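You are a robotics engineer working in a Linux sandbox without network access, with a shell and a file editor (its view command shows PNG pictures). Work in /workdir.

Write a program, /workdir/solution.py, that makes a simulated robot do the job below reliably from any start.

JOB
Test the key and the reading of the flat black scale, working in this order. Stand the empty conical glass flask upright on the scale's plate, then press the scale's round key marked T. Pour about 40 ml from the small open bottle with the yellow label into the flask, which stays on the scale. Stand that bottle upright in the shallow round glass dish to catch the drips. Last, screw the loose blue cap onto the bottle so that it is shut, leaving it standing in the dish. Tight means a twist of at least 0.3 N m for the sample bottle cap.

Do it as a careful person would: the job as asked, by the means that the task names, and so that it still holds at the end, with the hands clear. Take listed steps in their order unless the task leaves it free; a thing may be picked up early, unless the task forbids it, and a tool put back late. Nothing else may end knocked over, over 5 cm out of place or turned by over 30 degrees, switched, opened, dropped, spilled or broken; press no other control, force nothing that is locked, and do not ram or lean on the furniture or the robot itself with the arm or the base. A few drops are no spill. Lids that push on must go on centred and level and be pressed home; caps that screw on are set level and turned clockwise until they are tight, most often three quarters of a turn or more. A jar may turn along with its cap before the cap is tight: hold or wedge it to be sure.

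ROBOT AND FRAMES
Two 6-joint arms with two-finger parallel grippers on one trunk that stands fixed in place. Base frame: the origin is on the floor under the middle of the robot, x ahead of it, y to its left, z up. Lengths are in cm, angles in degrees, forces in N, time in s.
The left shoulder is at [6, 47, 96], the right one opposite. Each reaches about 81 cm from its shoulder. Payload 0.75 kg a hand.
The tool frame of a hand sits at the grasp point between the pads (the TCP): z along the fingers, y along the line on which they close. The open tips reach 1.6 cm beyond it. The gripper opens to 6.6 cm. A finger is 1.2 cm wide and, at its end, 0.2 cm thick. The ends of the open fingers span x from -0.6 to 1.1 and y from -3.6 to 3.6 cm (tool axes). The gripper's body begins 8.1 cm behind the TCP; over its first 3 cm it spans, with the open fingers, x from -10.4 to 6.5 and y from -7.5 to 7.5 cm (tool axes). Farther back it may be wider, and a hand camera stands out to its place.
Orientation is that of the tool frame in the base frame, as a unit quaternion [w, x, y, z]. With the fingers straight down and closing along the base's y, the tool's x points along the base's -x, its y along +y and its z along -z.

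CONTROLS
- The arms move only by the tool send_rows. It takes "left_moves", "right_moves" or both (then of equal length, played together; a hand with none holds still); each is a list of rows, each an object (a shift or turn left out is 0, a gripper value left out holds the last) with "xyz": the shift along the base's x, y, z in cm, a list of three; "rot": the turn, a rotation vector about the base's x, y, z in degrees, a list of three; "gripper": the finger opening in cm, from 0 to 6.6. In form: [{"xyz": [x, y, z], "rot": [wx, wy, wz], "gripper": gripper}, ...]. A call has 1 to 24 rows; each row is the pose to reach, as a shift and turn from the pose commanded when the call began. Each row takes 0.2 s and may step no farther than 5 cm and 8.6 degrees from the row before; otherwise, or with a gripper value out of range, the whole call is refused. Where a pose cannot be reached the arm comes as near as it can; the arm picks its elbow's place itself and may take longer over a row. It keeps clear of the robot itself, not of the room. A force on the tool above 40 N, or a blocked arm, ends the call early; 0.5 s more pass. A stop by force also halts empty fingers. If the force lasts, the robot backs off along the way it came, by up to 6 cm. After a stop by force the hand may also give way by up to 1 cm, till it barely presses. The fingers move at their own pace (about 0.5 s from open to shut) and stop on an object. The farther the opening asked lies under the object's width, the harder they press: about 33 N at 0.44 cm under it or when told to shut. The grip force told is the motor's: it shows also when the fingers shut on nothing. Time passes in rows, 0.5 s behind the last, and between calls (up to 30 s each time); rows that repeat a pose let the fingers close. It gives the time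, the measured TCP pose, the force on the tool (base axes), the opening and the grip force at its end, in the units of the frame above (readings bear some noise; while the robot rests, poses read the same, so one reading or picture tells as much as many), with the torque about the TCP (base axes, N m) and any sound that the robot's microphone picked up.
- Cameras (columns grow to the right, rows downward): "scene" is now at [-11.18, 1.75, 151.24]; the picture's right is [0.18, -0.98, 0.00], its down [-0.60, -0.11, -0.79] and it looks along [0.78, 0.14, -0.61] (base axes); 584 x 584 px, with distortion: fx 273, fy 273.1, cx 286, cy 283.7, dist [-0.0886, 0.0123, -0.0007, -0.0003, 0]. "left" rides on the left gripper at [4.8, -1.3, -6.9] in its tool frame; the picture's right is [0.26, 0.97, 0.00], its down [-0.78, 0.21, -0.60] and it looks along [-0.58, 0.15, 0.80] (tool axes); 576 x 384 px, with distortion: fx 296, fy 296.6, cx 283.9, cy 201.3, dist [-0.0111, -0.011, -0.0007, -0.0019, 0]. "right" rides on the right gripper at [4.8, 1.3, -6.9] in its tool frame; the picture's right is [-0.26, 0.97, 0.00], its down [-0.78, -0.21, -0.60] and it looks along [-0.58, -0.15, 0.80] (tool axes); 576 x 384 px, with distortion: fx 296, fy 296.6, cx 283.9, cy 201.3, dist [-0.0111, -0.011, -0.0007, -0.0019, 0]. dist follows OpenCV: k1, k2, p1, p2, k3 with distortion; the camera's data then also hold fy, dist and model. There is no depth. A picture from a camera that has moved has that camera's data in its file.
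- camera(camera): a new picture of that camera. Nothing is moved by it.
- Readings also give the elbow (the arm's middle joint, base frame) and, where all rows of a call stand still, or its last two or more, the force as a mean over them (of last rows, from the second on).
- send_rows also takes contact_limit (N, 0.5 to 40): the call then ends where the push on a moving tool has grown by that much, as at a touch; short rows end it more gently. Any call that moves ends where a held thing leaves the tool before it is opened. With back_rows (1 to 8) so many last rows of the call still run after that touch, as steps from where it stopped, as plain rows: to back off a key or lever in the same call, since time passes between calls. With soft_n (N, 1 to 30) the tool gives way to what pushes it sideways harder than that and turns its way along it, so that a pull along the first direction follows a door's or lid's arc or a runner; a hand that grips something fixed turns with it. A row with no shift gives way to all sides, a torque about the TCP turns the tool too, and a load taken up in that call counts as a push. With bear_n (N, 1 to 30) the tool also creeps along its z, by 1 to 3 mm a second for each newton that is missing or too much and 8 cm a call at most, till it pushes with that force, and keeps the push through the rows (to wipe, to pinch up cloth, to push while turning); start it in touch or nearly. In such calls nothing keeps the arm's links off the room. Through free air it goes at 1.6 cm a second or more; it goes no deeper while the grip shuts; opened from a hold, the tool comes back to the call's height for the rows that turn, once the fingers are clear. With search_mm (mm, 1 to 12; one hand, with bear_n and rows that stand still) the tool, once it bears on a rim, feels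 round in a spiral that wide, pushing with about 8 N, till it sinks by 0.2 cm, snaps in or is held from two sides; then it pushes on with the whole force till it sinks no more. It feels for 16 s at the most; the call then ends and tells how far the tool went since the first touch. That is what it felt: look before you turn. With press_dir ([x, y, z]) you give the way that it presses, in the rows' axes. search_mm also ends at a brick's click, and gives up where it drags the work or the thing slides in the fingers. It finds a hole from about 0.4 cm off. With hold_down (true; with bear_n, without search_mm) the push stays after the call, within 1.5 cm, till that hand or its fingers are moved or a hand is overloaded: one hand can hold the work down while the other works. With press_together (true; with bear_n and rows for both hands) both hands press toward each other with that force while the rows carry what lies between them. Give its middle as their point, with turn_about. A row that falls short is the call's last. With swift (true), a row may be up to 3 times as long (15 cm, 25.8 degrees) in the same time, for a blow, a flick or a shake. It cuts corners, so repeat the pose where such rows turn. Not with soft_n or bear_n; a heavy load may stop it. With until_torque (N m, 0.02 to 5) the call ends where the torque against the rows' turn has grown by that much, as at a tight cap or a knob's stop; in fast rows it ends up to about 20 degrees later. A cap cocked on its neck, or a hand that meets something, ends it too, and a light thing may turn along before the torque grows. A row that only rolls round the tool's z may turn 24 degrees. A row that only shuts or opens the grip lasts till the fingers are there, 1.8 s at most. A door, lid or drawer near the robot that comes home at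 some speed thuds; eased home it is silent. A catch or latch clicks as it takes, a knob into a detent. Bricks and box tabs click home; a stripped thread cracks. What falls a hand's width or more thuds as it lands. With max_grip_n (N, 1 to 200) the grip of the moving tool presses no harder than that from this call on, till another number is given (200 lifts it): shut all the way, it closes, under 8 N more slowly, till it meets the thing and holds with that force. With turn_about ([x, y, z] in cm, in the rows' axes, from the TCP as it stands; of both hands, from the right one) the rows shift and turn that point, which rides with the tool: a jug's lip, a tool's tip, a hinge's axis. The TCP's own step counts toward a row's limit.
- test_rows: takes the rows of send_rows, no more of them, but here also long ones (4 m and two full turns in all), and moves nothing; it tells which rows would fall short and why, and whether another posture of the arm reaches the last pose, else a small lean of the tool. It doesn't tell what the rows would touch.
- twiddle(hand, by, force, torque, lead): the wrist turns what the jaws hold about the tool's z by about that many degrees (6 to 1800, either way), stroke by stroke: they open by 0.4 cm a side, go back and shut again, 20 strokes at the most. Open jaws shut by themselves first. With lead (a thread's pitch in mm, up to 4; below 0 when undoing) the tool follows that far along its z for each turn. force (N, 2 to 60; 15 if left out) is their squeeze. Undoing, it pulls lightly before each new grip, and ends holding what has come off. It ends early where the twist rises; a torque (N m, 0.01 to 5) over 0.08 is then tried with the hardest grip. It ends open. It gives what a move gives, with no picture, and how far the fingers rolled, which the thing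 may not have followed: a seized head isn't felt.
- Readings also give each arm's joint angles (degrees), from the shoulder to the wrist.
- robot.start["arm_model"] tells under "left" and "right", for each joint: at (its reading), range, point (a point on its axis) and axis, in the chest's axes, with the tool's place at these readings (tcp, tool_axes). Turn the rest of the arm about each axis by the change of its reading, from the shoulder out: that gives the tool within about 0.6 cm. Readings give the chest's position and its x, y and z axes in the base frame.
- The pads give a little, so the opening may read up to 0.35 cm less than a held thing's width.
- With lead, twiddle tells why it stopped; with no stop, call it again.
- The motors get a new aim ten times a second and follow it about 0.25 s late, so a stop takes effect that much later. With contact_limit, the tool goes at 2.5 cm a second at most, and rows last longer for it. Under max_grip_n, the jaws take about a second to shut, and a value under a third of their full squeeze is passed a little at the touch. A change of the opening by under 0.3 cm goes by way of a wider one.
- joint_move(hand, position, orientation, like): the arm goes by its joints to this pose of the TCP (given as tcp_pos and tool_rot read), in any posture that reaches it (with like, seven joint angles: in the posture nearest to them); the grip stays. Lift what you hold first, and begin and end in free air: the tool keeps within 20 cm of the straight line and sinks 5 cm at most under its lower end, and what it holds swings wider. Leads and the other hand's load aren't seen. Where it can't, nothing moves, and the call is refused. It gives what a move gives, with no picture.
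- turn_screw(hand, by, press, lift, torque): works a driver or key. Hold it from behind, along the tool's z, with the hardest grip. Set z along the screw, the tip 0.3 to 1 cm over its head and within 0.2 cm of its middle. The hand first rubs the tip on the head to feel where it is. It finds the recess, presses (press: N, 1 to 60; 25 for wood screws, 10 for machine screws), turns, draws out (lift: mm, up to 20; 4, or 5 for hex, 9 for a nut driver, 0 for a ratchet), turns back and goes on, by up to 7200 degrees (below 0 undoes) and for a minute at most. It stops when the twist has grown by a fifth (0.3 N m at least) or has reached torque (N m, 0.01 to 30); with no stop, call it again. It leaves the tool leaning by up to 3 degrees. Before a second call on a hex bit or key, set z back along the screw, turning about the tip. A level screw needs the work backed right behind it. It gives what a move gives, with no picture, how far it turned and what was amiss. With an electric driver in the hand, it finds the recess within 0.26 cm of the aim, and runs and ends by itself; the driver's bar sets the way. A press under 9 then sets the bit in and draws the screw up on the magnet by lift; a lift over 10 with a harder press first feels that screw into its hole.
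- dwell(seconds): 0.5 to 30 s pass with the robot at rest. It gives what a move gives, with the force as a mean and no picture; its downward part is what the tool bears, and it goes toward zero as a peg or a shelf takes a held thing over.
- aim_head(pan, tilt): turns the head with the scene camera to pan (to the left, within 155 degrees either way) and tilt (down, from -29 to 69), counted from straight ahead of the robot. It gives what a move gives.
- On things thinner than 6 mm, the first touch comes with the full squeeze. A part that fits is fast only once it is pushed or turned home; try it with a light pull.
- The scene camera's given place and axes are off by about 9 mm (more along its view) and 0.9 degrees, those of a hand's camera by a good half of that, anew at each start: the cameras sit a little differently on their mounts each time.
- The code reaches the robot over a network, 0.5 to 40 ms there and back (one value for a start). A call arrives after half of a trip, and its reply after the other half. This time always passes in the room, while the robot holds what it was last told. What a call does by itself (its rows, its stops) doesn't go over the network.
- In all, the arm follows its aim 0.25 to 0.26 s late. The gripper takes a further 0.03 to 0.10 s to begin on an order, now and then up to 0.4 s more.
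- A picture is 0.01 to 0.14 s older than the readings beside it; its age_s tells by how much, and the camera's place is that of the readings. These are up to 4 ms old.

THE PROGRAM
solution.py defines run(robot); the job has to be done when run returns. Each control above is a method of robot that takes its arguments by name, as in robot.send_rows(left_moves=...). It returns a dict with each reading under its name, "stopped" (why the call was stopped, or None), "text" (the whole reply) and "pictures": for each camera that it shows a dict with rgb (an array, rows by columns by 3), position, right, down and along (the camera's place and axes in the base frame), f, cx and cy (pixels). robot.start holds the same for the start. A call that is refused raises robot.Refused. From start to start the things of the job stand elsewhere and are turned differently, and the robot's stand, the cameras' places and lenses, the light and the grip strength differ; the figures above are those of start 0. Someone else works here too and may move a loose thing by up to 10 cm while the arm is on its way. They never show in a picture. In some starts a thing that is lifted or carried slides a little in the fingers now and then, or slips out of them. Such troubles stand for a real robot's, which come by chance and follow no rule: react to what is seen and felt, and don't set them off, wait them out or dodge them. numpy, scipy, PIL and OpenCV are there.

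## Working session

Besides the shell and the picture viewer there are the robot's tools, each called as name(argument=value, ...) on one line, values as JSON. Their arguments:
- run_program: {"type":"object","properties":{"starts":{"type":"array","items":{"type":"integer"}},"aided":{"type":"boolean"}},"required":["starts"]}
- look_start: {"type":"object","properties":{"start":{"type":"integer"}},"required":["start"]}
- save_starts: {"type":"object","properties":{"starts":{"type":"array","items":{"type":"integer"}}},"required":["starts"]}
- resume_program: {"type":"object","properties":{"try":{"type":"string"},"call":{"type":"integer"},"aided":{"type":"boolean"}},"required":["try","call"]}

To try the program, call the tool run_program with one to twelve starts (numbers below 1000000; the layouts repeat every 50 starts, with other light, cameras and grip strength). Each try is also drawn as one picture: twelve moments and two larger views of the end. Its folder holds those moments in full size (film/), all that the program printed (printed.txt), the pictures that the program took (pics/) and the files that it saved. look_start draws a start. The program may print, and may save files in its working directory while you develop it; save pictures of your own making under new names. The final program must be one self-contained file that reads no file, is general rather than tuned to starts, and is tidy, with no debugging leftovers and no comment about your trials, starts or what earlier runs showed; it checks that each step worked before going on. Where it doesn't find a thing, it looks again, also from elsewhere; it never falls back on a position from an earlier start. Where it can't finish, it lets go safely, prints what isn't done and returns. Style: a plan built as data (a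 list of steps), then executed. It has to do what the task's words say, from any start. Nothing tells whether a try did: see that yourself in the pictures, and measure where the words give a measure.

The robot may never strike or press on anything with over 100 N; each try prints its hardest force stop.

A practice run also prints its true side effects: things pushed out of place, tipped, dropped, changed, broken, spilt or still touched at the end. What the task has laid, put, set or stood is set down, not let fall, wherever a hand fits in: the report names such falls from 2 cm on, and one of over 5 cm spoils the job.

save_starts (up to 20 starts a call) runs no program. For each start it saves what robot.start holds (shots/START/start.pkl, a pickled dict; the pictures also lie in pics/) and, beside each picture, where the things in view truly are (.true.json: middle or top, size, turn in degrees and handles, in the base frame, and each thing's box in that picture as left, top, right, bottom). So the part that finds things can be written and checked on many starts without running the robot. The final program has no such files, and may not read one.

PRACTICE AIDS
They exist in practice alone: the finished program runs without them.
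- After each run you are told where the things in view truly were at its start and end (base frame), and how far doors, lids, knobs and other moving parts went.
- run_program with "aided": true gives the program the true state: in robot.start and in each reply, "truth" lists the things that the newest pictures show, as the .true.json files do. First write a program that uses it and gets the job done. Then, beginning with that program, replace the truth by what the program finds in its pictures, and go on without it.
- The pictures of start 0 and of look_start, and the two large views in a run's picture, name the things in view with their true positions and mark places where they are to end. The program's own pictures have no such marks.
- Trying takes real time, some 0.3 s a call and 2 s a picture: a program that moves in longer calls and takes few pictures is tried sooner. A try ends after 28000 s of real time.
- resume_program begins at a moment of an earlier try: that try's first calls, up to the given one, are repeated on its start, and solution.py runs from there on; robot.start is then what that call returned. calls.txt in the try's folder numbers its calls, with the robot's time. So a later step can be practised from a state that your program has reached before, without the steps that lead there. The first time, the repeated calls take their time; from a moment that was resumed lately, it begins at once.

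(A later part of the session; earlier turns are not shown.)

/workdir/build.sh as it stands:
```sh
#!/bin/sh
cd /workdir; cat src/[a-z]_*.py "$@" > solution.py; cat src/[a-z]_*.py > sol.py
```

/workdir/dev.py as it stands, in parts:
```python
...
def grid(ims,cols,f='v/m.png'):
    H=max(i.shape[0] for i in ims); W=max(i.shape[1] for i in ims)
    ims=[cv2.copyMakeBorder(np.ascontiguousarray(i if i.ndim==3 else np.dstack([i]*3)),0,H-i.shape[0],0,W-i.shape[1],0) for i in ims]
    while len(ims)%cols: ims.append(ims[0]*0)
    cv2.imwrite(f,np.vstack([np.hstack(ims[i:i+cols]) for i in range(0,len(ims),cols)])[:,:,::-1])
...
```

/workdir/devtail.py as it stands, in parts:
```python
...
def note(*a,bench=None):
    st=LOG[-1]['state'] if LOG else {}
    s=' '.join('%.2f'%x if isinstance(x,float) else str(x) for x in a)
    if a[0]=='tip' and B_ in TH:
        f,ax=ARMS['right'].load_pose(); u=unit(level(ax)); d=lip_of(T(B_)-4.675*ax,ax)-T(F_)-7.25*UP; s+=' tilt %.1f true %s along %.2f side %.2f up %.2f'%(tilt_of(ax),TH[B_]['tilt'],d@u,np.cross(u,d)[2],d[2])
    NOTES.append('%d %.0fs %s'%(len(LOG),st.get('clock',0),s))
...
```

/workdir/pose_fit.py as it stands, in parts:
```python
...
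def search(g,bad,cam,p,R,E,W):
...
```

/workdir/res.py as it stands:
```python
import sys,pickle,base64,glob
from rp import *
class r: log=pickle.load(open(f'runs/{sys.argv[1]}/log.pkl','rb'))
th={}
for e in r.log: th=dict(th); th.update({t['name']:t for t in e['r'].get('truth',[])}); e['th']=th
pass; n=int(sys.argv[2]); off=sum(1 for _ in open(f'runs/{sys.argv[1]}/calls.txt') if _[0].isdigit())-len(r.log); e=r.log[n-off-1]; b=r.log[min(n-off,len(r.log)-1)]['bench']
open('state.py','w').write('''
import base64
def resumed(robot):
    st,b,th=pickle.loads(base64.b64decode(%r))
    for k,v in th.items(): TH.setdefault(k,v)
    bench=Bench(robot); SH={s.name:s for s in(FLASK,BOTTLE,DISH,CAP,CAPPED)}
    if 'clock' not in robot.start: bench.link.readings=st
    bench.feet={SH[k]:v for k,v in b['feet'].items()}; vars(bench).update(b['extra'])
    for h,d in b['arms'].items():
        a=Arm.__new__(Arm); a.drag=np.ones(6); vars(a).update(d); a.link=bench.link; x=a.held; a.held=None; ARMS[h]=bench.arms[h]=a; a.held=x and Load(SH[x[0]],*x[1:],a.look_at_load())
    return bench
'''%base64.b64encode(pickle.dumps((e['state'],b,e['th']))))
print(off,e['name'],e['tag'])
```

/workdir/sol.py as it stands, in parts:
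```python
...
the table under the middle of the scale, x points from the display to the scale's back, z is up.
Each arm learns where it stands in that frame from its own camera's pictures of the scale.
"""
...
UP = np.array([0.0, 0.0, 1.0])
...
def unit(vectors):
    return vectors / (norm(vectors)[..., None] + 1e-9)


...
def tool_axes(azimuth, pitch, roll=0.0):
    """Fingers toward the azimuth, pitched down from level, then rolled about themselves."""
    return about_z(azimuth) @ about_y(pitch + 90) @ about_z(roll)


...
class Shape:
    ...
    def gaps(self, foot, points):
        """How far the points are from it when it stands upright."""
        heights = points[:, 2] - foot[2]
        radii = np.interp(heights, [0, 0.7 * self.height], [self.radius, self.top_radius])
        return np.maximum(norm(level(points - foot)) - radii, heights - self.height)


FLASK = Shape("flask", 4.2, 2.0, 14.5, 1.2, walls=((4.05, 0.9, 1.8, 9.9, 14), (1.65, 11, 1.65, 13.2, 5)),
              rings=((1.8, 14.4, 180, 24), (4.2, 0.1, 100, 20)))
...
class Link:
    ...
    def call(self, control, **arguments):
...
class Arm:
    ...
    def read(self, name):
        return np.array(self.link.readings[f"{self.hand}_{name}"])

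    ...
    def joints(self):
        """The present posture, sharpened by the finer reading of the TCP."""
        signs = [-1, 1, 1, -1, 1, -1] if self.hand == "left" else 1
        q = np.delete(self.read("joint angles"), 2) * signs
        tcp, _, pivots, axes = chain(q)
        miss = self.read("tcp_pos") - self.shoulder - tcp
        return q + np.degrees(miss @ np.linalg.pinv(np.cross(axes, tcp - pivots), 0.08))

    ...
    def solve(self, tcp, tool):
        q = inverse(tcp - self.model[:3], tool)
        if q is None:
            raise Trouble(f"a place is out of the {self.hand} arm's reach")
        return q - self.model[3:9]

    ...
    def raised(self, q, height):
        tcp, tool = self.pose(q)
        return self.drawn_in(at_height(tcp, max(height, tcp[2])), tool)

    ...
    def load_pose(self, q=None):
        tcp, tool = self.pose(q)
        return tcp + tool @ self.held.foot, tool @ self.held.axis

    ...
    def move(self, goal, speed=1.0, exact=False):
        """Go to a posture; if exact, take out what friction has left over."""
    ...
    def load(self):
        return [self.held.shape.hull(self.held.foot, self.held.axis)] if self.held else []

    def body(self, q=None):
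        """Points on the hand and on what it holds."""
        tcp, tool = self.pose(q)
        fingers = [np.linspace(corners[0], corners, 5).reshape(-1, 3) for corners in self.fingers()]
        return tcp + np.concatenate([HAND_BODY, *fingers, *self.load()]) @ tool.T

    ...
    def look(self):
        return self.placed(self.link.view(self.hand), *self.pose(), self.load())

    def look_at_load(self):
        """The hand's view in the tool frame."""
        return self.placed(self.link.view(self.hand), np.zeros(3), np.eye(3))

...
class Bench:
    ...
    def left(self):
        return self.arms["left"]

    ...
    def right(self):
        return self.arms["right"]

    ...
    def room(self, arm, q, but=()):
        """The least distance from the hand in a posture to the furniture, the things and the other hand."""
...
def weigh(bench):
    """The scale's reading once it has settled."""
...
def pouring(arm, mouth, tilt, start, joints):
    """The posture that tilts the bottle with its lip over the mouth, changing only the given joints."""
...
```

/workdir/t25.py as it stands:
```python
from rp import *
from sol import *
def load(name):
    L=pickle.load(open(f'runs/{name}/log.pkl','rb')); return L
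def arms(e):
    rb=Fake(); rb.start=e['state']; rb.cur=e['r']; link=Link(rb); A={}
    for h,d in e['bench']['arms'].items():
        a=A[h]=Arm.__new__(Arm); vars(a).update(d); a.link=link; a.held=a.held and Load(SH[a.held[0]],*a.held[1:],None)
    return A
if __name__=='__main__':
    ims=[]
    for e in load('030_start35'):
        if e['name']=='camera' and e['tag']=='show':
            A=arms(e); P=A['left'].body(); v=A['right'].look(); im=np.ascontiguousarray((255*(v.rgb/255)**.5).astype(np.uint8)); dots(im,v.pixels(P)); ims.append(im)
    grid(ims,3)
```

```bash
cd /workdir
for s in 34 38; do echo == $s; sed -n '/STEP pour/,/STEP lay_cap/p' runs/034_start$s/notes.txt | cut -c1-190; done
```

```text
== 34
105 183s STEP pour
106 183s   read 0 [0.9  0.96]
108 185s   read 0 [0.91 0.96]
110 188s   loc pour/find/locate_near flask [ 1.9  -0.37  1.8 ] 0.60 err [0.1  0.03 0.05]
113 192s   loc pour/pick/take/find/locate_near bottle [ -6.3  -15.88   0.  ] 0.51 err [-0.    0.12 -0.03]
115 194s   loc pour/pick/take/confirm/locate_near bottle [ -6.54 -15.96   0.  ] 0.53 err [-0.24  0.04 -0.03]
115 194s   loc pour/pick/take/locate_near bottle [ -6.42 -15.88   0.  ] 0.53 err [-0.12  0.12 -0.03]
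120 205s   exact pour/pick/take 2 [ 0.1  -0.02  0.08]
124 209s   held bottle err [-0.09  0.26  0.  ] tilt 0.75 1 op 5.42 rel [-0.3 15.3  7.9]
124 209s   fit bottle 0.85 [-0. -0.  0.]
126 213s   held bottle err [0.02 0.07 0.05] tilt 0.88 1 op 5.42 rel [-0.4 15.4 18.4]
126 213s   fit bottle 0.81 [-0. -0.  0.]
132 226s   exact pour 6 [ 0.09 -0.    0.33]
133 226s   held bottle err [-0.05  0.11 -0.02] tilt 55.12 55 op 5.42 rel [14.9 24.9 18.4]
133 226s   fit bottle 0.64 [-0. -0.  0.]
134 226s   loc pour/confirm/locate_near flask [ 2.16 -0.57  1.8 ] 0.55 err [ 0.36 -0.17  0.05]
136 229s   held bottle err [-0.03  0.19 -0.04] tilt 63.26 63 op 5.42 rel [11.7 27.3 17.1]
136 229s tip 63 [ 46.41  23.9   80.42 -77.    23.7   19.8 ] tilt 63.3 true 63 along -0.65 side 0.09 up 2.00
138 231s   held bottle err [-0.08  0.18 -0.12] tilt 66.06 66 op 5.42 rel [11.8 27.9 17.2]
138 231s tip 66 [ 45.26  23.92  80.37 -76.5   18.67  14.6 ] tilt 66.1 true 66 along -0.32 side 0.00 up 1.86
139 231s   held bottle err [-0.08  0.18 -0.12] tilt 66.06 66 op 5.42 rel [11.8 27.9 17.2]
139 231s   fit bottle 0.56 [-0. -0.  0.]
141 234s   held bottle err [-0.03  0.17 -0.04] tilt 76.22 76 op 5.42 rel [12.  28.  17.8]
141 234s tip 76 [ 44.94  23.93  80.33 -84.51  17.87  11.5 ] tilt 76.2 true 76 along -0.46 side 0.05 up 1.57
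142 234s   read 19 [0.86 0.91]
144 235s   read 24 [0.87 0.92]
146 237s   read 24 [0.88 0.92]
147 237s   held bottle err [-0.03  0.15 -0.1 ] tilt 76.23 76 op 5.42 rel [12.  28.  17.9]
147 237s   fit bottle 0.57 [-0. -0.  0.]
149 239s   held bottle err [-0.06  0.12 -0.16] tilt 81.78 82 op 5.42 rel [12.  28.1 18.1]
149 239s tip 81.48 [ 44.91  23.82  80.43 -87.    17.6    7.7 ] tilt 81.8 true 82 along -0.49 side 0.10 up 1.39
150 239s   read 33 [0.9  0.94]
152 241s   read 38 [0.92 0.94]
154 242s   read 41 [0.85 0.91]
156 244s   read 42 [0.87 0.94]
158 245s   read 43 [0.9  0.94]
160 247s   read 39 [0.91 0.95]
162 248s   read 39 [0.91 0.95]
165 253s   read 39 [0.92 0.96]
167 254s   read 39 [0.91 0.95]
167 254s STEP stand_bottle
168 254s   held bottle err [-0.02  0.18 -0.13] tilt 54.47 54 op 5.39 rel [14.7 24.8 17.9]
168 254s   fit bottle 0.63 [-0. -0.  0.]
170 259s   held bottle err [-0.03  0.17 -0.09] tilt 29.95 30 op 5.39 rel [-7.1  6.6 10.8]
170 259s   loc stand_bottle/find/locate_near dish [ -5.8  -31.58   0.  ] 0.52 err [-0.    0.02  0.05]
174 270s   held bottle err [-0.04  0.22 -0.03] tilt 0.48 1 op 5.39 rel [ 0.1 -0.2  7.3]
174 270s   fit bottle 0.75 [-0. -0.  0.]
175 273s   exact stand_bottle/set_down 1 [-0.06 -0.02  0.09]
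183 282s down [ 2.4  2.1  1.5  0.9  0.4 -0.  -0.1 -0.1] [ 0.   0.2  0.1 -0.1 -0.  -0.   0.4  0.8]
187 288s detour 0.73
191 296s   loc stand_bottle/check_in_dish/find/locate_near bottle [ -5.77 -31.81   0.4 ] 0.61 err [-0.17 -0.01 -0.02]
191 296s   loc stand_bottle/check_in_dish/locate_near dish [ -5.81 -31.65   0.  ] 0.40 err [-0.01 -0.05  0.05]
191 296s STEP lay_cap
== 38
98 174s STEP pour
99 174s   read 0 [0.91 0.95]
101 175s   read 0 [0.9  0.94]
103 178s   loc pour/find/locate_near flask [2.16 0.03 1.8 ] 0.61 err [0.26 0.13 0.05]
106 182s   loc pour/pick/take/find/locate_near bottle [ -2.92 -19.86   0.  ] 0.59 err [ 0.08 -0.06 -0.03]
108 185s   loc pour/pick/take/confirm/locate_near bottle [ -2.92 -19.82   0.  ] 0.53 err [ 0.08 -0.02 -0.03]
108 185s   loc pour/pick/take/locate_near bottle [ -2.92 -19.82   0.  ] 0.60 err [ 0.08 -0.02 -0.03]
112 193s   exact pour/pick/take 2 [ 0.01  0.   -0.05]
116 196s   held bottle err [ 0.    0.03 -0.09] tilt 1.00 1 op 5.41 rel [15.3  7.2  8.1]
116 196s   fit bottle 0.85 [-0. -0.  0.]
118 200s   held bottle err [-0.02  0.02  0.  ] tilt 1.01 1 op 5.41 rel [15.2  7.2 18.4]
118 200s   fit bottle 0.84 [-0. -0.  0.]
125 218s   exact pour 7 [0.09 0.09 0.04]
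126 218s   held bottle err [ 0.05 -0.04  0.03] tilt 53.95 54 op 5.41 rel [27.5 20.9 18.1]
126 218s   fit bottle 0.72 [-0. -0.  0.]
127 218s   loc pour/confirm/locate_near flask [ 2.24 -0.39  1.8 ] 0.48 err [ 0.34 -0.29  0.05]
129 221s   held bottle err [ 0.01 -0.02 -0.06] tilt 63.05 63 op 5.41 rel [24.8 23.8 17.2]
129 221s tip 63 [ 43.92  26.72  77.19 -76.9   16.79  14.9 ] tilt 63.1 true 63 along -0.65 side -0.31 up 2.12
131 223s   held bottle err [ 0.07  0.02 -0.02] tilt 66.44 66 op 5.41 rel [24.5 24.  17.2]
131 223s tip 66 [ 44.26  26.67  77.18 -77.59  17.01  11.8 ] tilt 66.4 true 66 along -0.27 side -0.26 up 1.82
132 223s   held bottle err [ 0.07  0.02 -0.02] tilt 66.44 66 op 5.41 rel [24.5 24.  17.2]
132 223s   fit bottle 0.64 [-0. -0.  0.]
134 226s   held bottle err [ 0.07 -0.02 -0.06] tilt 76.13 76 op 5.41 rel [24.6 24.1 17.7]
134 226s tip 76 [ 44.25  26.66  77.16 -84.69  17.01   8.4 ] tilt 76.1 true 76 along -0.35 side -0.25 up 1.47
135 226s   read 17 [0.83 0.87]
137 227s   read 24 [0.87 0.92]
139 229s   read 25 [0.9  0.91]
141 230s   read 26 [0.9  0.92]
143 232s   read 22 [0.85 0.92]
145 234s   read 23 [0.87 0.92]
147 235s   read 23 [0.87 0.92]
148 235s   held bottle err [ 0.11 -0.01 -0.05] tilt 76.14 76 op 5.41 rel [24.6 24.1 17.8]
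148 235s   fit bottle 0.65 [-0. -0.  0.]
150 237s   held bottle err [ 0.11 -0.04 -0.01] tilt 82.12 82 op 5.41 rel [24.6 24.2 18.1]
150 237s tip 81.81 [ 44.32  26.61  77.02 -89.4   17.2    6.7 ] tilt 82.1 true 82 along -0.39 side -0.23 up 1.36
151 237s   read 37 [0.88 0.94]
153 239s   read 43 [0.89 0.93]
155 240s   read 44 [0.84 0.92]
157 242s   read 41 [0.85 0.91]
159 243s   read 42 [0.87 0.93]
161 245s   read 43 [0.89 0.93]
163 246s   read 44 [0.84 0.92]
165 248s   read 45 [0.9  0.91]
167 250s   read 45 [0.9  0.91]
170 254s   read 45 [0.91 0.92]
172 256s   read 45 [0.91 0.92]
172 256s STEP stand_bottle
173 256s   held bottle err [ 0.06 -0.04 -0.06] tilt 54.22 54 op 5.41 rel [27.4 20.6 18.2]
173 256s   fit bottle 0.69 [-0. -0.  0.]
176 262s   held bottle err [-0.    0.01 -0.03] tilt 29.79 30 op 5.41 rel [-8.9  4.3 10.7]
176 262s   loc stand_bottle/find/locate_near dish [-18.04 -26.84   0.  ] 0.61 err [0.06 0.06 0.05]
180 273s   held bottle err [-0.   -0.01 -0.05] tilt 0.20 1 op 5.41 rel [0. 0. 7.]
180 273s   fit bottle 0.78 [-0. -0.  0.]
184 279s   exact stand_bottle/set_down 4 [0.01 0.02 0.04]
192 288s down [ 2.2  1.8  1.3  1.   0.4 -0.  -0.1 -0.1] [-0.  -0.   0.   0.1 -0.1  0.1  0.5  0.9]
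196 296s detour 1.69
200 304s   loc stand_bottle/check_in_dish/find/locate_near bottle [-17.63 -26.55   0.4 ] 0.57 err [ 0.17  0.15 -0.02]
200 304s   loc stand_bottle/check_in_dish/locate_near dish [-18.09 -26.89   0.  ] 0.43 err [-0.09  0.01  0.05]
200 304s STEP lay_cap
```

```bash
cd /workdir && sed -n '/STEP bring_near/,$p' runs/034_start12/notes.txt | cut -c1-170; sed -n '/STEP stand_flask/,/STEP press_key/p' runs/034_start21/notes.txt | cut -c1-170
```

```text
225 351s STEP bring_near
226 353s room left [12.  20.   4.8] 2.55
226 353s spot [-5. 10.  0.]
229 356s   loc bring_near/slide/take/find/locate_near capped bottle [-11.83 -27.52   0.4 ] 0.56 err [ 0.07 -0.02  0.  ]
229 356s room right [ 40.  -24.    3.6] 1.67
231 359s   loc bring_near/slide/take/confirm/locate_near capped bottle [-11.53 -27.48   0.4 ] 0.44 err [0.37 0.02 0.  ]
231 359s   loc bring_near/slide/take/locate_near capped bottle [-11.75 -27.52   0.4 ] 0.52 err [ 0.15 -0.02  0.  ]
238 370s   exact bring_near/slide/take 5 [0.08 0.07 0.05]
240 371s   moved sample bottle [-1.7  3.6  0.2] 1
240 371s   moved glass dish [-1.1  3.2  0. ] 0
241 374s   moved sample bottle [-1.9  3.6 -0.3] 0
241 374s   moved glass dish [-1.8  3.7  0. ] 0
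242 376s   moved sample bottle [-1.8  3.3  0. ] 0
242 376s   moved glass dish [-1.8  3.3  0. ] 0
248 385s detour 0.77
252 392s   loc bring_near/slide/check_in_dish/find/locate_near capped bottle [-17.06 -17.39   0.4 ] 0.56 err [0.04 0.01 0.  ]
252 392s   loc bring_near/slide/check_in_dish/locate_near dish [-17.4  -17.63   0.  ] 0.38 err [-0.5  -0.23  0.05]
252 392s STEP tighten
256 400s   loc tighten/take/find/locate_near capped bottle [-17.1  -17.35   0.4 ] 0.58 err [-0.    0.05  0.  ]
258 403s   loc tighten/take/confirm/locate_near capped bottle [-17.06 -17.27   0.4 ] 0.51 err [0.04 0.13 0.  ]
258 403s   loc tighten/take/locate_near capped bottle [-17.06 -17.31   0.4 ] 0.61 err [0.04 0.09 0.  ]
266 419s   exact tighten/take 5 [ 0.16 -0.   -0.32]
271 424s   loc tighten/take/find/locate_near capped bottle [-16.98 -17.31   0.4 ] 0.54 err [0.02 0.09 0.  ]
271 424s room right [ 90.   -44.89   9.45] 1.48
273 428s   loc tighten/take/confirm/locate_near capped bottle [-17.1  -17.39   0.4 ] 0.55 err [-0.1   0.01  0.  ]
273 428s   loc tighten/take/locate_near capped bottle [-17.06 -17.35   0.4 ] 0.59 err [-0.06  0.05  0.  ]
276 432s   exact tighten/take 2 [0.05 0.04 0.04]
283 443s   twists [0.11 0.1  0.12 0.1  0.13]
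291 460s   twists [0.11 0.09 0.09 0.09 0.05]
299 477s   twists [0.09 0.11 0.11 0.11 0.13]
307 494s   twists [0.07 0.08 0.1  0.12 0.07]
314 508s   twists [0.24 0.51 0.53 0.6 ]
324 532s STEP put_back
326 534s   loc put_back/check_in_dish/find/locate_near capped bottle [-17.3  -17.43   0.4 ] 0.51 err [-0.2  -0.13  0.3 ]
326 534s   loc put_back/check_in_dish/locate_near dish [-16.92 -17.43   0.  ] 0.36 err [-0.02 -0.03  0.05]
329 537s   loc put_back/slide/take/find/locate_near capped bottle [-17.3  -17.43   0.4 ] 0.51 err [-0.2  -0.13  0.3 ]
329 537s room right [ 40.  -24.    3.6] 1.67
331 539s   loc put_back/slide/take/confirm/locate_near capped bottle [-17.64 -17.51   0.4 ] 0.36 err [-0.54 -0.21  0.3 ]
331 539s   loc put_back/slide/take/locate_near capped bottle [-17.38 -17.43   0.4 ] 0.45 err [-0.28 -0.13  0.3 ]
338 550s   exact put_back/slide/take 5 [-0.08 -0.03 -0.29]
340 552s   moved sample bottle [ 2.  -3.4  0.6] 1
340 552s   moved glass dish [ 1.6 -2.6  0. ] 0
341 554s   moved sample bottle [ 1.8 -3.2 -0.1] 2
341 554s   moved glass dish [ 1.9 -3.2  0.4] 6
342 556s   moved sample bottle [ 2.  -3.7  0. ] 1
342 556s   moved glass dish [ 2.  -3.7  0.1] 7
348 566s detour 0.90
352 573s   loc put_back/slide/check_in_dish/find/locate_near capped bottle [-11.59 -26.87   0.4 ] 0.53 err [ 0.01 -0.07  0.1 ]
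352 573s   loc put_back/slide/check_in_dish/locate_near dish [-11.25 -27.03   0.  ] 0.41 err [0.15 0.07 0.05]
352 573s STEP look_over
355 578s   loc look_over/confirm/locate_near flask [-0.59 -3.15  1.8 ] 0.57 err [ 0.11 -0.05  0.05]
356 578s   read 39 [0.92 0.95]
358 580s   read 39 [0.92 0.95]
358 580s STEP clear_hands
52 107s STEP stand_flask
55 109s   loc stand_flask/pick/take/find/locate_near flask [-5.04 27.24  0.  ] 0.60 err [ 0.26 -0.06  0.05]
55 109s room left [42.  0. 12.] 2.26
57 112s   loc stand_flask/pick/take/confirm/locate_near flask [-4.78 27.04  0.  ] 0.53 err [ 0.52 -0.26  0.05]
57 112s   loc stand_flask/pick/take/locate_near flask [-5.08 27.24  0.  ] 0.60 err [ 0.22 -0.06  0.05]
60 118s   exact stand_flask/pick/take 1 [0.03 0.04 0.01]
63 121s room left [0] 1.50
65 130s REFUSED stand_flask/set_down/hover/go send_rows was refused: the rows must be a list of 1 to 24 entries
65 130s TROUBLE send_rows was refused: the rows must be a list of 1 to 24 entries
65 130s STEP stand_flask
65 130s room left [0] 1.50
70 142s   exact stand_flask/set_down 2 [ 0.02 -0.   -0.1 ]
78 151s down [ 2.   1.7  1.3  0.6  0.2 -0.  -0.  -0. ] [-0.2  0.2  0.2 -0.   0.1  0.3  0.7  1.2]
84 160s   loc stand_flask/find/locate_near flask [ 2.03 -0.11  1.8 ] 0.57 err [ 0.23 -0.31  0.05]
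84 160s STEP press_key
```

```bash
cd /workdir && cat > pours.py <<'E'
import glob,re,sys,pickle
for f in sorted(glob.glob(f'runs/{sys.argv[1]}/notes.txt')):
    t=open(f).read()
    if ' tip ' not in t: continue
    o=[]; on=False
    for l in t.splitlines():
        m=re.search(r' tip .*tilt ([\d.]+) true (\d+) along (\S+) side (\S+) up (\S+)',l)
        if m and float(m[1])>68: on=True; o.append('| %s a%s s%s u%s:'%(m[1],m[3],m[4],m[5]))
        elif 'STEP' in l: on=False
        elif on and '  read' in l: o.append(l.split()[3])
    print(f.split('/')[1],*o)
E
python pours.py '*'; python - <<'E'
import pickle
L=pickle.load(open('/workdir/runs/034_start34/log.pkl','rb'))
for t in L[148]['r']['truth']:
    if t['name'] in('conical flask','sample bottle','bench scale','bench scale pan'): print(t)
print(L[147]['r']['text'][:1500])
E
```

```text
026_start12 | 75.8 a-0.12 s1.62 u2.21: | 80.5 a-0.07 s1.69 u1.79:
026_start33 | 75.7 a-0.10 s1.53 u1.91: | 80.7 a-0.17 s1.54 u1.98:
027_start35 | 75.7 a-0.67 s0.16 u1.41: | 81.4 a-0.79 s0.10 u1.32:
027_start37 | 76.1 a-0.66 s-0.02 u1.38: | 81.3 a-0.76 s-0.10 u1.83:
027_start4 | 76.2 a-0.45 s-0.23 u1.56: | 81.1 a-0.39 s-0.16 u1.15:
032_start12 | 76.3 a-0.13 s-0.47 u1.26: 19 26 28 29 30 31 27 27 | 80.8 a-0.15 s-0.44 u1.27: 35 41 43 44 41 41 41 41
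032_start19 | 76.4 a-0.41 s-0.46 u1.45: 19 25 27 25 24 24 | 81.6 a-0.36 s-0.38 u1.20: 37 42 44 42 42 42 42
032_start21 | 76.0 a0.11 s-0.22 u1.48: 17 23 25 26 27 24 24 | 81.7 a-0.07 s-0.19 u1.40: 35 40 41 42 39 39 39 39
032_start27 | 76.4 a-0.30 s0.08 u1.55: 20 26 27 24 24 | 81.1 a-0.31 s0.13 u1.45: 36 41 42 43 44 45 41 41 41 41
032_start3 | 76.3 a-0.43 s-0.11 u1.46: 20 27 27 | 80.2 a-0.23 s-0.10 u1.22: 34 38 39 40 41 42 43 40 39 39 39 39
032_start37 | 76.4 a-0.68 s-0.14 u1.65: 20 27 29 25 26 26 | 81.2 a-0.97 s-0.07 u1.53: 38 42 39 39 39 39
032_start38 | 76.4 a-0.43 s-0.19 u1.45: 18 26 27 24 24 | 81.7 a-0.24 s-0.14 u1.30: 38 43 45 42 42 42 42
032_start7 | 76.2 a-0.29 s0.04 u1.36: 18 25 28 29 26 26 | 80.8 a-0.30 s0.07 u1.47: 36 41 42 43 44 45 46 42 42 42 42
033_start0 | 76.0 a-0.49 s0.23 u1.58: 19 25 26 23 23 | 82.0 a-0.38 s0.31 u1.57: 37 43 45 45 42 42
033_start19 | 76.2 a-0.52 s-0.18 u1.47: 19 25 25 | 81.2 a-0.45 s-0.17 u1.24: 34 40 42 40 40 41 41
033_start37 | 76.5 a-0.49 s0.06 u1.64: 21 27 28 29 30 32 28 28 | 80.5 a-0.61 s0.07 u1.30: 36 40 42 43 43 40 40
034_start12 | 76.2 a-0.19 s0.03 u1.67: 20 26 28 28 | 80.0 a-0.31 s0.14 u1.34: 35 38 39 40 42 42 39 39
034_start21 | 76.3 a-0.02 s-0.31 u1.46: 20 27 29 26 30 27 27 | 80.9 a-0.09 s-0.26 u1.36: 38 43 44 41 41 41 41
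034_start27 | 76.4 a-0.77 s-0.10 u1.55: 20 27 29 29 | 79.5 a-0.42 s-0.07 u1.19: 34 38 37 35 36 37 38 39 39 39 39
034_start3 | 76.0 a-0.13 s0.10 u1.49: 19 26 28 29 25 26 26 | 80.5 a-0.28 s0.13 u1.30: 36 41 43 44 41 41 41 41
034_start33 | 76.1 a-0.44 s-0.46 u1.28: 20 27 29 25 26 26 | 81.2 a-0.52 s-0.46 u1.24: 37 43 44 41 41 42 42
034_start34 | 76.2 a-0.46 s0.05 u1.57: 19 24 24 | 81.8 a-0.49 s0.10 u1.39: 33 38 41 42 43 39 39 39 39
034_start35 | 76.2 a-0.61 s-0.06 u1.47: 19 26 27 28 29 25 25 | 80.9 a-0.82 s0.03 u1.26: 36 41 43 44 45 42 42 42 42
034_start37 | 76.4 a-0.59 s-0.41 u1.65: 19 25 28 29 30 31 28 28 | 80.0 a-0.70 s-0.38 u1.64: 34 35 34 34 | 82.6 a-0.88 s-0.33 u1.62: 36 40 42 42 42 42
034_start38 | 76.1 a-0.35 s-0.25 u1.47: 17 24 25 26 22 23 23 | 82.1 a-0.39 s-0.23 u1.36: 37 43 44 41 42 43 44 45 45 45 45
034_start7 | 76.3 a-0.37 s0.00 u1.66: 20 26 29 29 | 79.9 a-0.40 s0.19 u1.35: 34 39 41 41 38 38
{'name': 'conical flask', 'centre': [50.8, -0.4, 99.0], 'size': [8.4, 8.4, 14.5], 'yaw': -10.0, 'tilt': 0, 'foot_top_z': [91.8, 106.3]}
{'name': 'bench scale pan', 'top': [50.8, 0.0, 91.8], 'size': [14.6, 14.0], 'yaw': -90.0}
{'name': 'sample bottle', 'centre': [55.2, -3.5, 108.8], 'size': [5.6, 5.6, 9.4], 'yaw': -122.0, 'tilt': 82, 'foot_top_z': [104.8, 112.8]}
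{'name': 'bench scale', 'centre': [49.0, 0.0, 90.9], 'size': [17.0, 22.0, 1.8], 'yaw': -90.0, 'tilt': 0, 'foot_top_z': [90.0, 91.8]}
clock: 239.0
left_tcp_pos: [30.02, 10.75, 110.63]
left_tool_rot: [0.147, 0.475, 0.862, -0.103]
left_wrist_force: [1.6, -1.9, 0.1]
left_mean force: [1.03, -1.33, 0.02]
left_torque: [0.0, 0.01, 0.0]
left_opening: 6.58
left_gripper_force: 0.1
left_joint angles: [55.1, 1.5, 0.0, 81.8, 3.1, 76.4, -2.8]
left_elbow: [9.92, 41.5, 125.79]
right_tcp_pos: [56.3, -5.38, 108.65]
right_tool_rot: [-0.538, 0.65, -0.45, 0.292]
right_wrist_force: [2.7, 3.6, -4.8]
right_mean force: [3.75, 4.86, -2.97]
right_torque: [-0.17, -0.08, -0.27]
right_opening: 5.42
right_gripper_force: 32.5
right_joint angles: [44.9, 23.8, 0.0, 80.4, -87.0, 17.6, 7.7]
right_elbow: [18.41, -34.6, 121.0]
right joints allow a turn about the tool's z of: [170.0, -180.0]
chest position: [-0.01, -0.01, 95.99]
chest axes: [[1.0, 0.0, 0.0], [0.0, 1.0, 0.0], [0.0, 0.0, 1.0]]
head pan, tilt: [-0.7, 45.1]
```

```bash
cd /workdir && cat > shi.py <<'E'
import sys
from dev import *
# shi.py run cols scale lognumbers [crop x0,y0,x1,y1]
L=pickle.load(open(glob.glob(f'runs/{sys.argv[1]}/log.pkl')[0],'rb')); k=float(sys.argv[3]); ims=[]
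for i in eval(f'np.r_[{sys.argv[4]}]'):
    e=L[i-1]
    if e['name']!='camera': continue
    im=e['r']['pictures'][e['args']['camera']]['rgb']
    if len(sys.argv)>5: x0,y0,x1,y1=eval(sys.argv[5]); im=im[y0:y1,x0:x1]
    im=cv2.resize(im,None,fx=k,fy=k,interpolation=cv2.INTER_AREA if k<1 else cv2.INTER_CUBIC)
    cv2.putText(im,f"{i} {e['state']['clock']}",(5,15),0,.5,(255,0,0),1); ims.append(im)
grid(ims,int(sys.argv[2]))
E
python shi.py 034_start34 2 1 142,150,156,167
```

```text
(no output)
```

View /workdir/v/m.png

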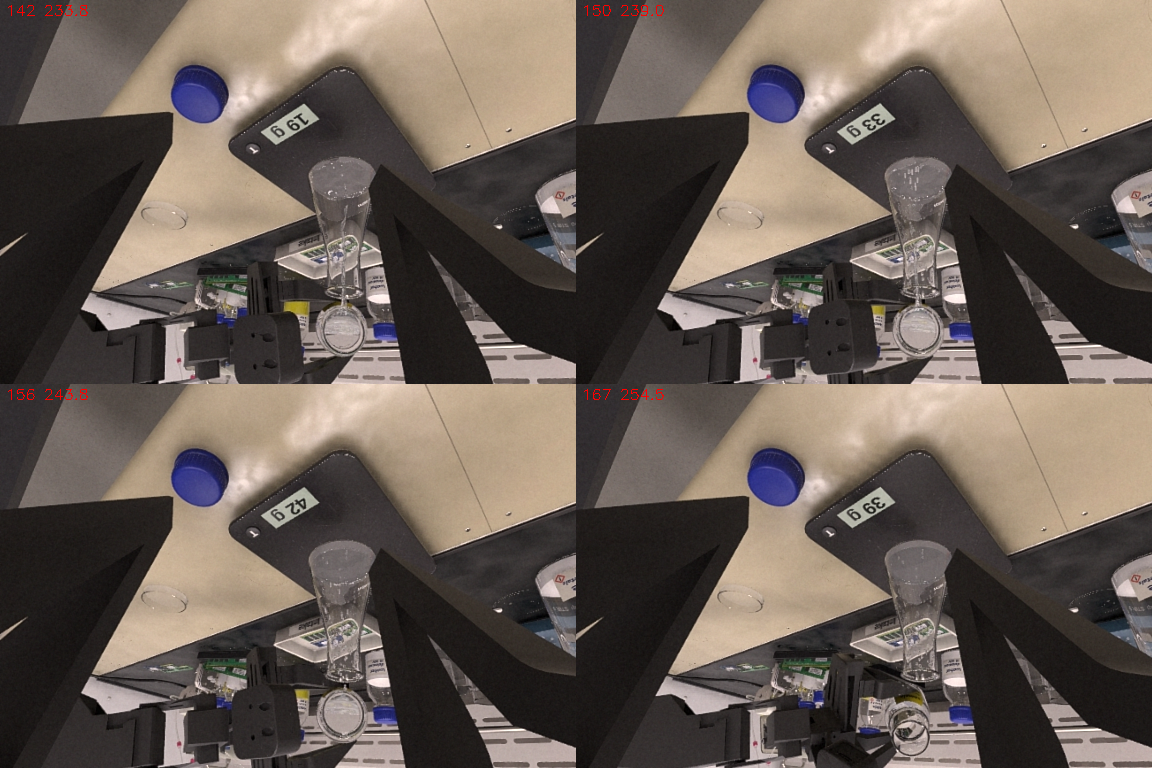

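```bash
cd /workdir && python shi.py 034_start34 4 3.2 134,142,150,154,158,160,162,167 290,145,390,320
```

```text
(no output)
```

View /workdir/v/m.png

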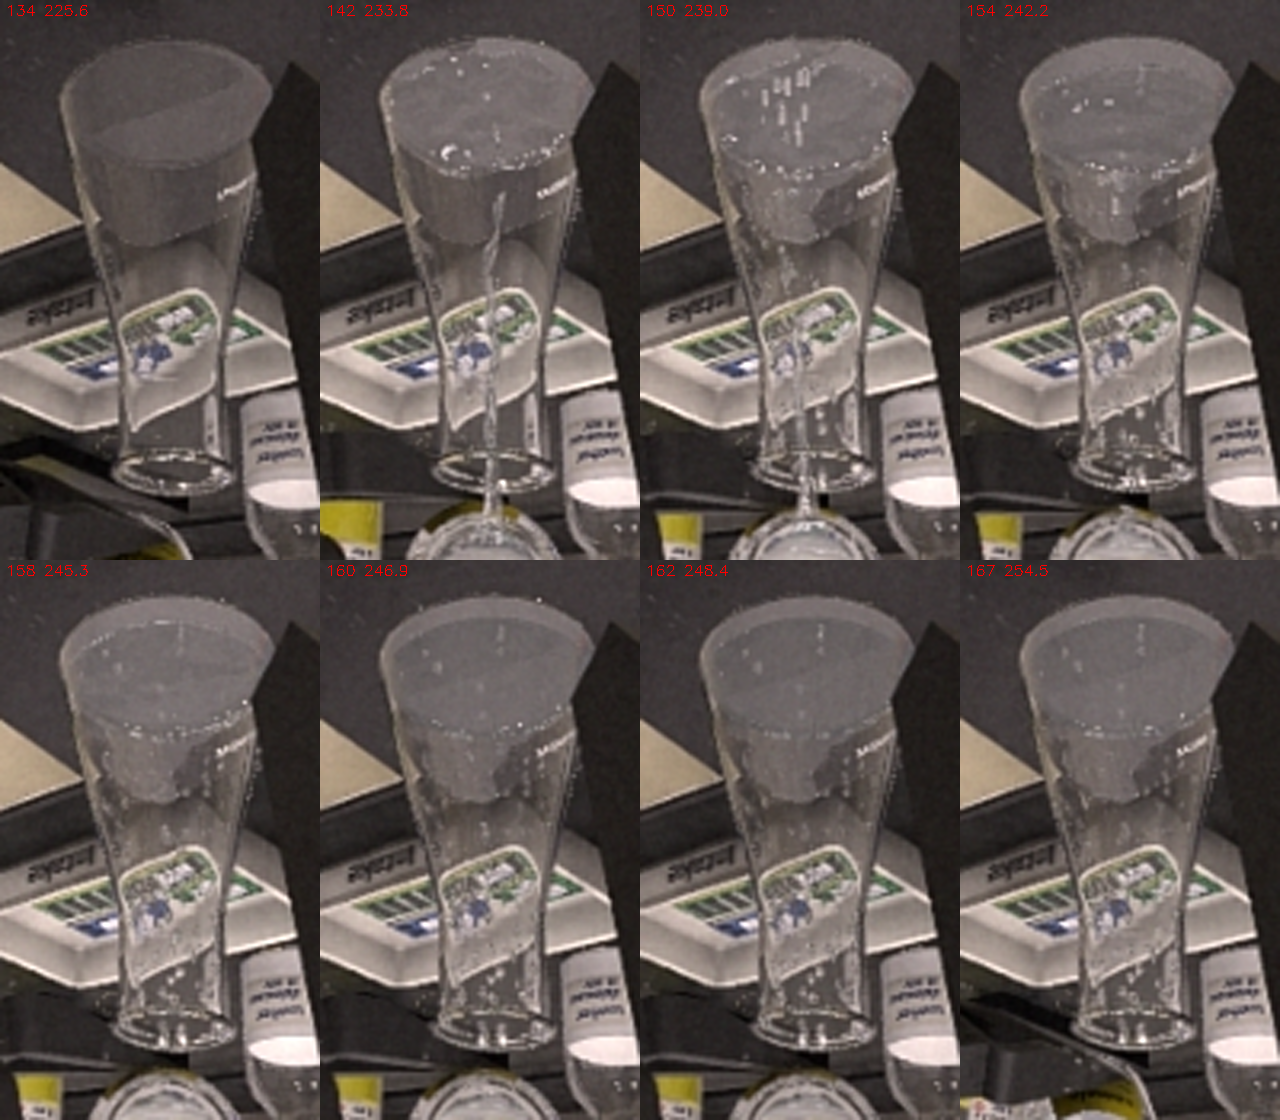

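```bash
cd /workdir
python res.py 034_start34 139; cat > e18.py <<'E'

import time
def main(robot):
    b=resumed(robot); left,right=b.left,b.right
    mouth=b.feet[FLASK]+FLASK.height*UP
    tool=tool_axes(-105,38,0); cam=mouth-15*tool@unit(np.array([-.5,.13,.85]))
    q=left.solve(cam-tool@left.mount[0],tool); note('view',q,b.room(left,q),cam)
    left.move(left.raised(left.joints(),24)); left.move(left.raised(q,24)); left.move(q)
    for tilt in (76,81.5):
        right.move(pouring(right,mouth,tilt,right.joints(),[0,3,4,5]),.5); right.look_at_load(); note('tip',tilt,right.joints())
        for i in range(6): left.look(); time.sleep(.3)
        b.link.call('dwell',seconds=2)
    b.link.call('dwell',seconds=10); left.look()
    left.move(left.raised(q,24)); print(weigh(b))
E
python - <<'E'
from t25 import *
L=load('034_start34'); e=L[138]; A=arms(e); left=A['left']; mouth=e['bench']['feet']['flask']+14.5*UP
print(A['right'].load_pose())
for az in (-90,-100,-110,-120):
    tool=tool_axes(az,38,0); cam=mouth-15*tool@unit(np.array([-.5,.13,.85]))
    try: q=left.solve(cam-tool@left.mount[0],tool); P=left.body(q); print(az,q.round(),cam.round(1),P.max(0).round(),cdist(P,A['right'].body()).min(),FLASK.gaps(mouth-14.5*UP,P).min())
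    except Trouble as t: print(t)
E
./build.sh devtail.py state.py e18.py
```

```text
0 camera pour/follow_load/look_at_load
(array([ 9.28, -6.16, 15.88]), array([-0.72,  0.56,  0.41]))
-90 [-28.  32.  54. -50.  70.  71.] [-0.1 14.4 18.2] [ 9. 26. 35.] 4.019617959051848 3.55596826837514
-100 [-27.  45.  32. -52.  85.  71.] [ 2.5 14.5 18.2] [11. 26. 35.] 3.871498208998101 3.5559682684120997
a place is out of the left arm's reach
a place is out of the left arm's reach
```

```bash
cd /workdir && sed -i 's/tool_axes(-105,38,0)/tool_axes(-90,38,0)/' e18.py && ./build.sh devtail.py state.py e18.py
```

```text
(no output)
```

resume_program(try="034_start34", call=139, aided=true)

```text
start 34: the program ran to its end; ended at 276 s after 33 calls; force stops 0; side effects: sample bottle tipped; sample bottle is still touched; picture: runs/035_start34/film.png
truly, at the start (base frame, cm): conical flask middle [39.9, 26.8, 97.2], turned 15.0 degrees; bench scale pan top [50.8, 0.0, 91.8], turned -90.0 degrees; bench scale tare button middle [40.4, -5.5, 91.9], slid to -0.0 (shut 0.0, open 0.2); sample bottle middle [42.7, -16.0, 94.7], turned -153.0 degrees; glass dish middle [43.2, -31.6, 90.7], turned -134.0 degrees; hood light switch middle [50.9, 45.0, 130.0], turned to 14.0 degrees (shut -14.0, open 14.0); fan switch middle [50.9, 45.0, 137.0], turned to 14.0 degrees (shut -14.0, open 14.0); memory module middle [68.8, -45.9, 93.3], turned -116.0 degrees; memory module middle [67.9, -42.8, 91.9], turned -116.0 degrees
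truly, at the end (base frame, cm): conical flask middle [50.8, -0.4, 99.0], turned -10.0 degrees; bench scale pan top [50.8, 0.0, 91.8], turned -90.0 degrees; bench scale tare button middle [40.4, -5.5, 91.9], slid to -0.0 (shut 0.0, open 0.2); sample bottle middle [55.1, -3.5, 109.2], turned -122.0 degrees; glass dish middle [43.2, -31.6, 90.7], turned -134.0 degrees; bench scale middle [49.0, 0.0, 90.9], turned -90.0 degrees; sample bottle cap middle [32.5, -5.0, 91.2], turned -90.0 degrees; intake tray middle [69.5, -15.0, 91.6], turned -86.0 degrees; memory module middle [69.6, -15.2, 90.5], turned -87.0 degrees; laptop memory module middle [72.8, -10.5, 90.5], turned -86.0 degrees; laptop memory module middle [73.3, -18.5, 90.5], turned -84.0 degrees; waste bottle cap middle [71.5, 21.5, 106.4], turned -90.0 degrees; short stir bar middle [77.0, 11.0, 90.4], turned -90.0 degrees; water bottle cap middle [86.5, -13.0, 102.9], turned -90.0 degrees; waste bottle middle [71.5, 21.5, 98.6], turned -90.0 degrees; lab beaker middle [86.0, 0.0, 94.7], turned 80.0 degrees
truly, parts that move: bench scale tare button slides from 0 (shut) to 2 (open) mm: -0 at the start, -0 to 2 on the way, -0 at the end; hood light switch turns from -14 (shut) to 14 (open) degrees: 14 at the start, 14 to 14 on the way, 14 at the end; fan switch turns from -14 (shut) to 14 (open) degrees: 14 at the start, 14 to 14 on the way, 14 at the end; stirrer speed dial turns from 0 (shut) to 270 (open) degrees: 0 at the start, 0 to 0 on the way, 0 at the end
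41
```

```bash
cd /workdir && cat runs/035_start34/notes.txt | cut -c1-200; python shi.py 035_start34 2 1 10,11,19,20
```

```text
1 231s view [-28.47  32.29  53.73 -50.15  70.37  70.69] 3.56 [-0.06 14.38 18.25]
8 244s   held bottle err [-0.02  0.17 -0.15] tilt 76.45 76 op 5.42 rel [11.9 27.9 17.6]
8 244s tip 76 [ 44.96  23.84  80.54 -82.41  17.99   8.9 ] tilt 76.4 true 76 along -0.44 side 0.17 up 1.35
17 251s   held bottle err [-0.08  0.14 -0.05] tilt 81.40 81 op 5.42 rel [12.  28.1 18.1]
17 251s tip 81.50 [ 44.92  23.75  80.45 -87.31  17.58   8.5 ] tilt 81.4 true 81 along -0.48 side 0.10 up 1.42
31 275s   read 41 [0.83 0.91]
33 276s   read 41 [0.84 0.91]
```

View /workdir/v/m.png

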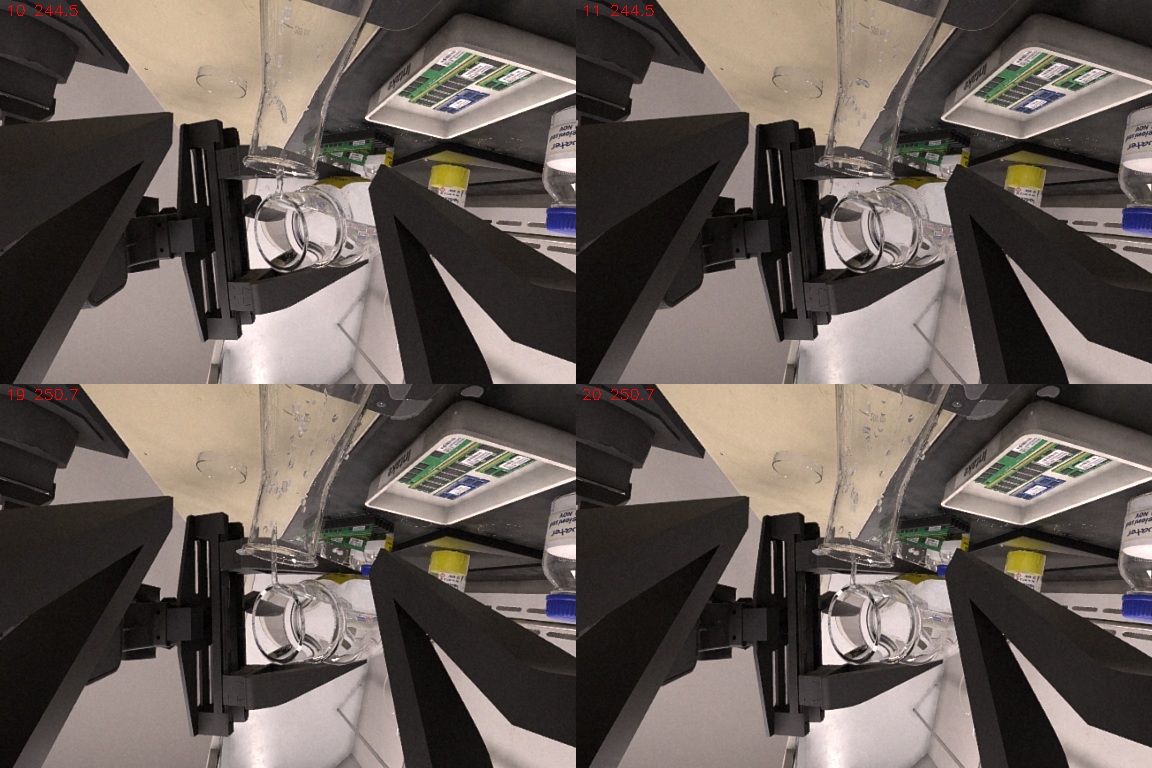

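```bash
cd /workdir && sed -i 's/    im=cv2.resize(im,None,fx=k/    im=cv2.resize(im[::-1,::-1],None,fx=k/' shi.py && python shi.py 035_start34 4 1.5 9:15,18:24 230,0,450,235
```

```text
(no output)
```

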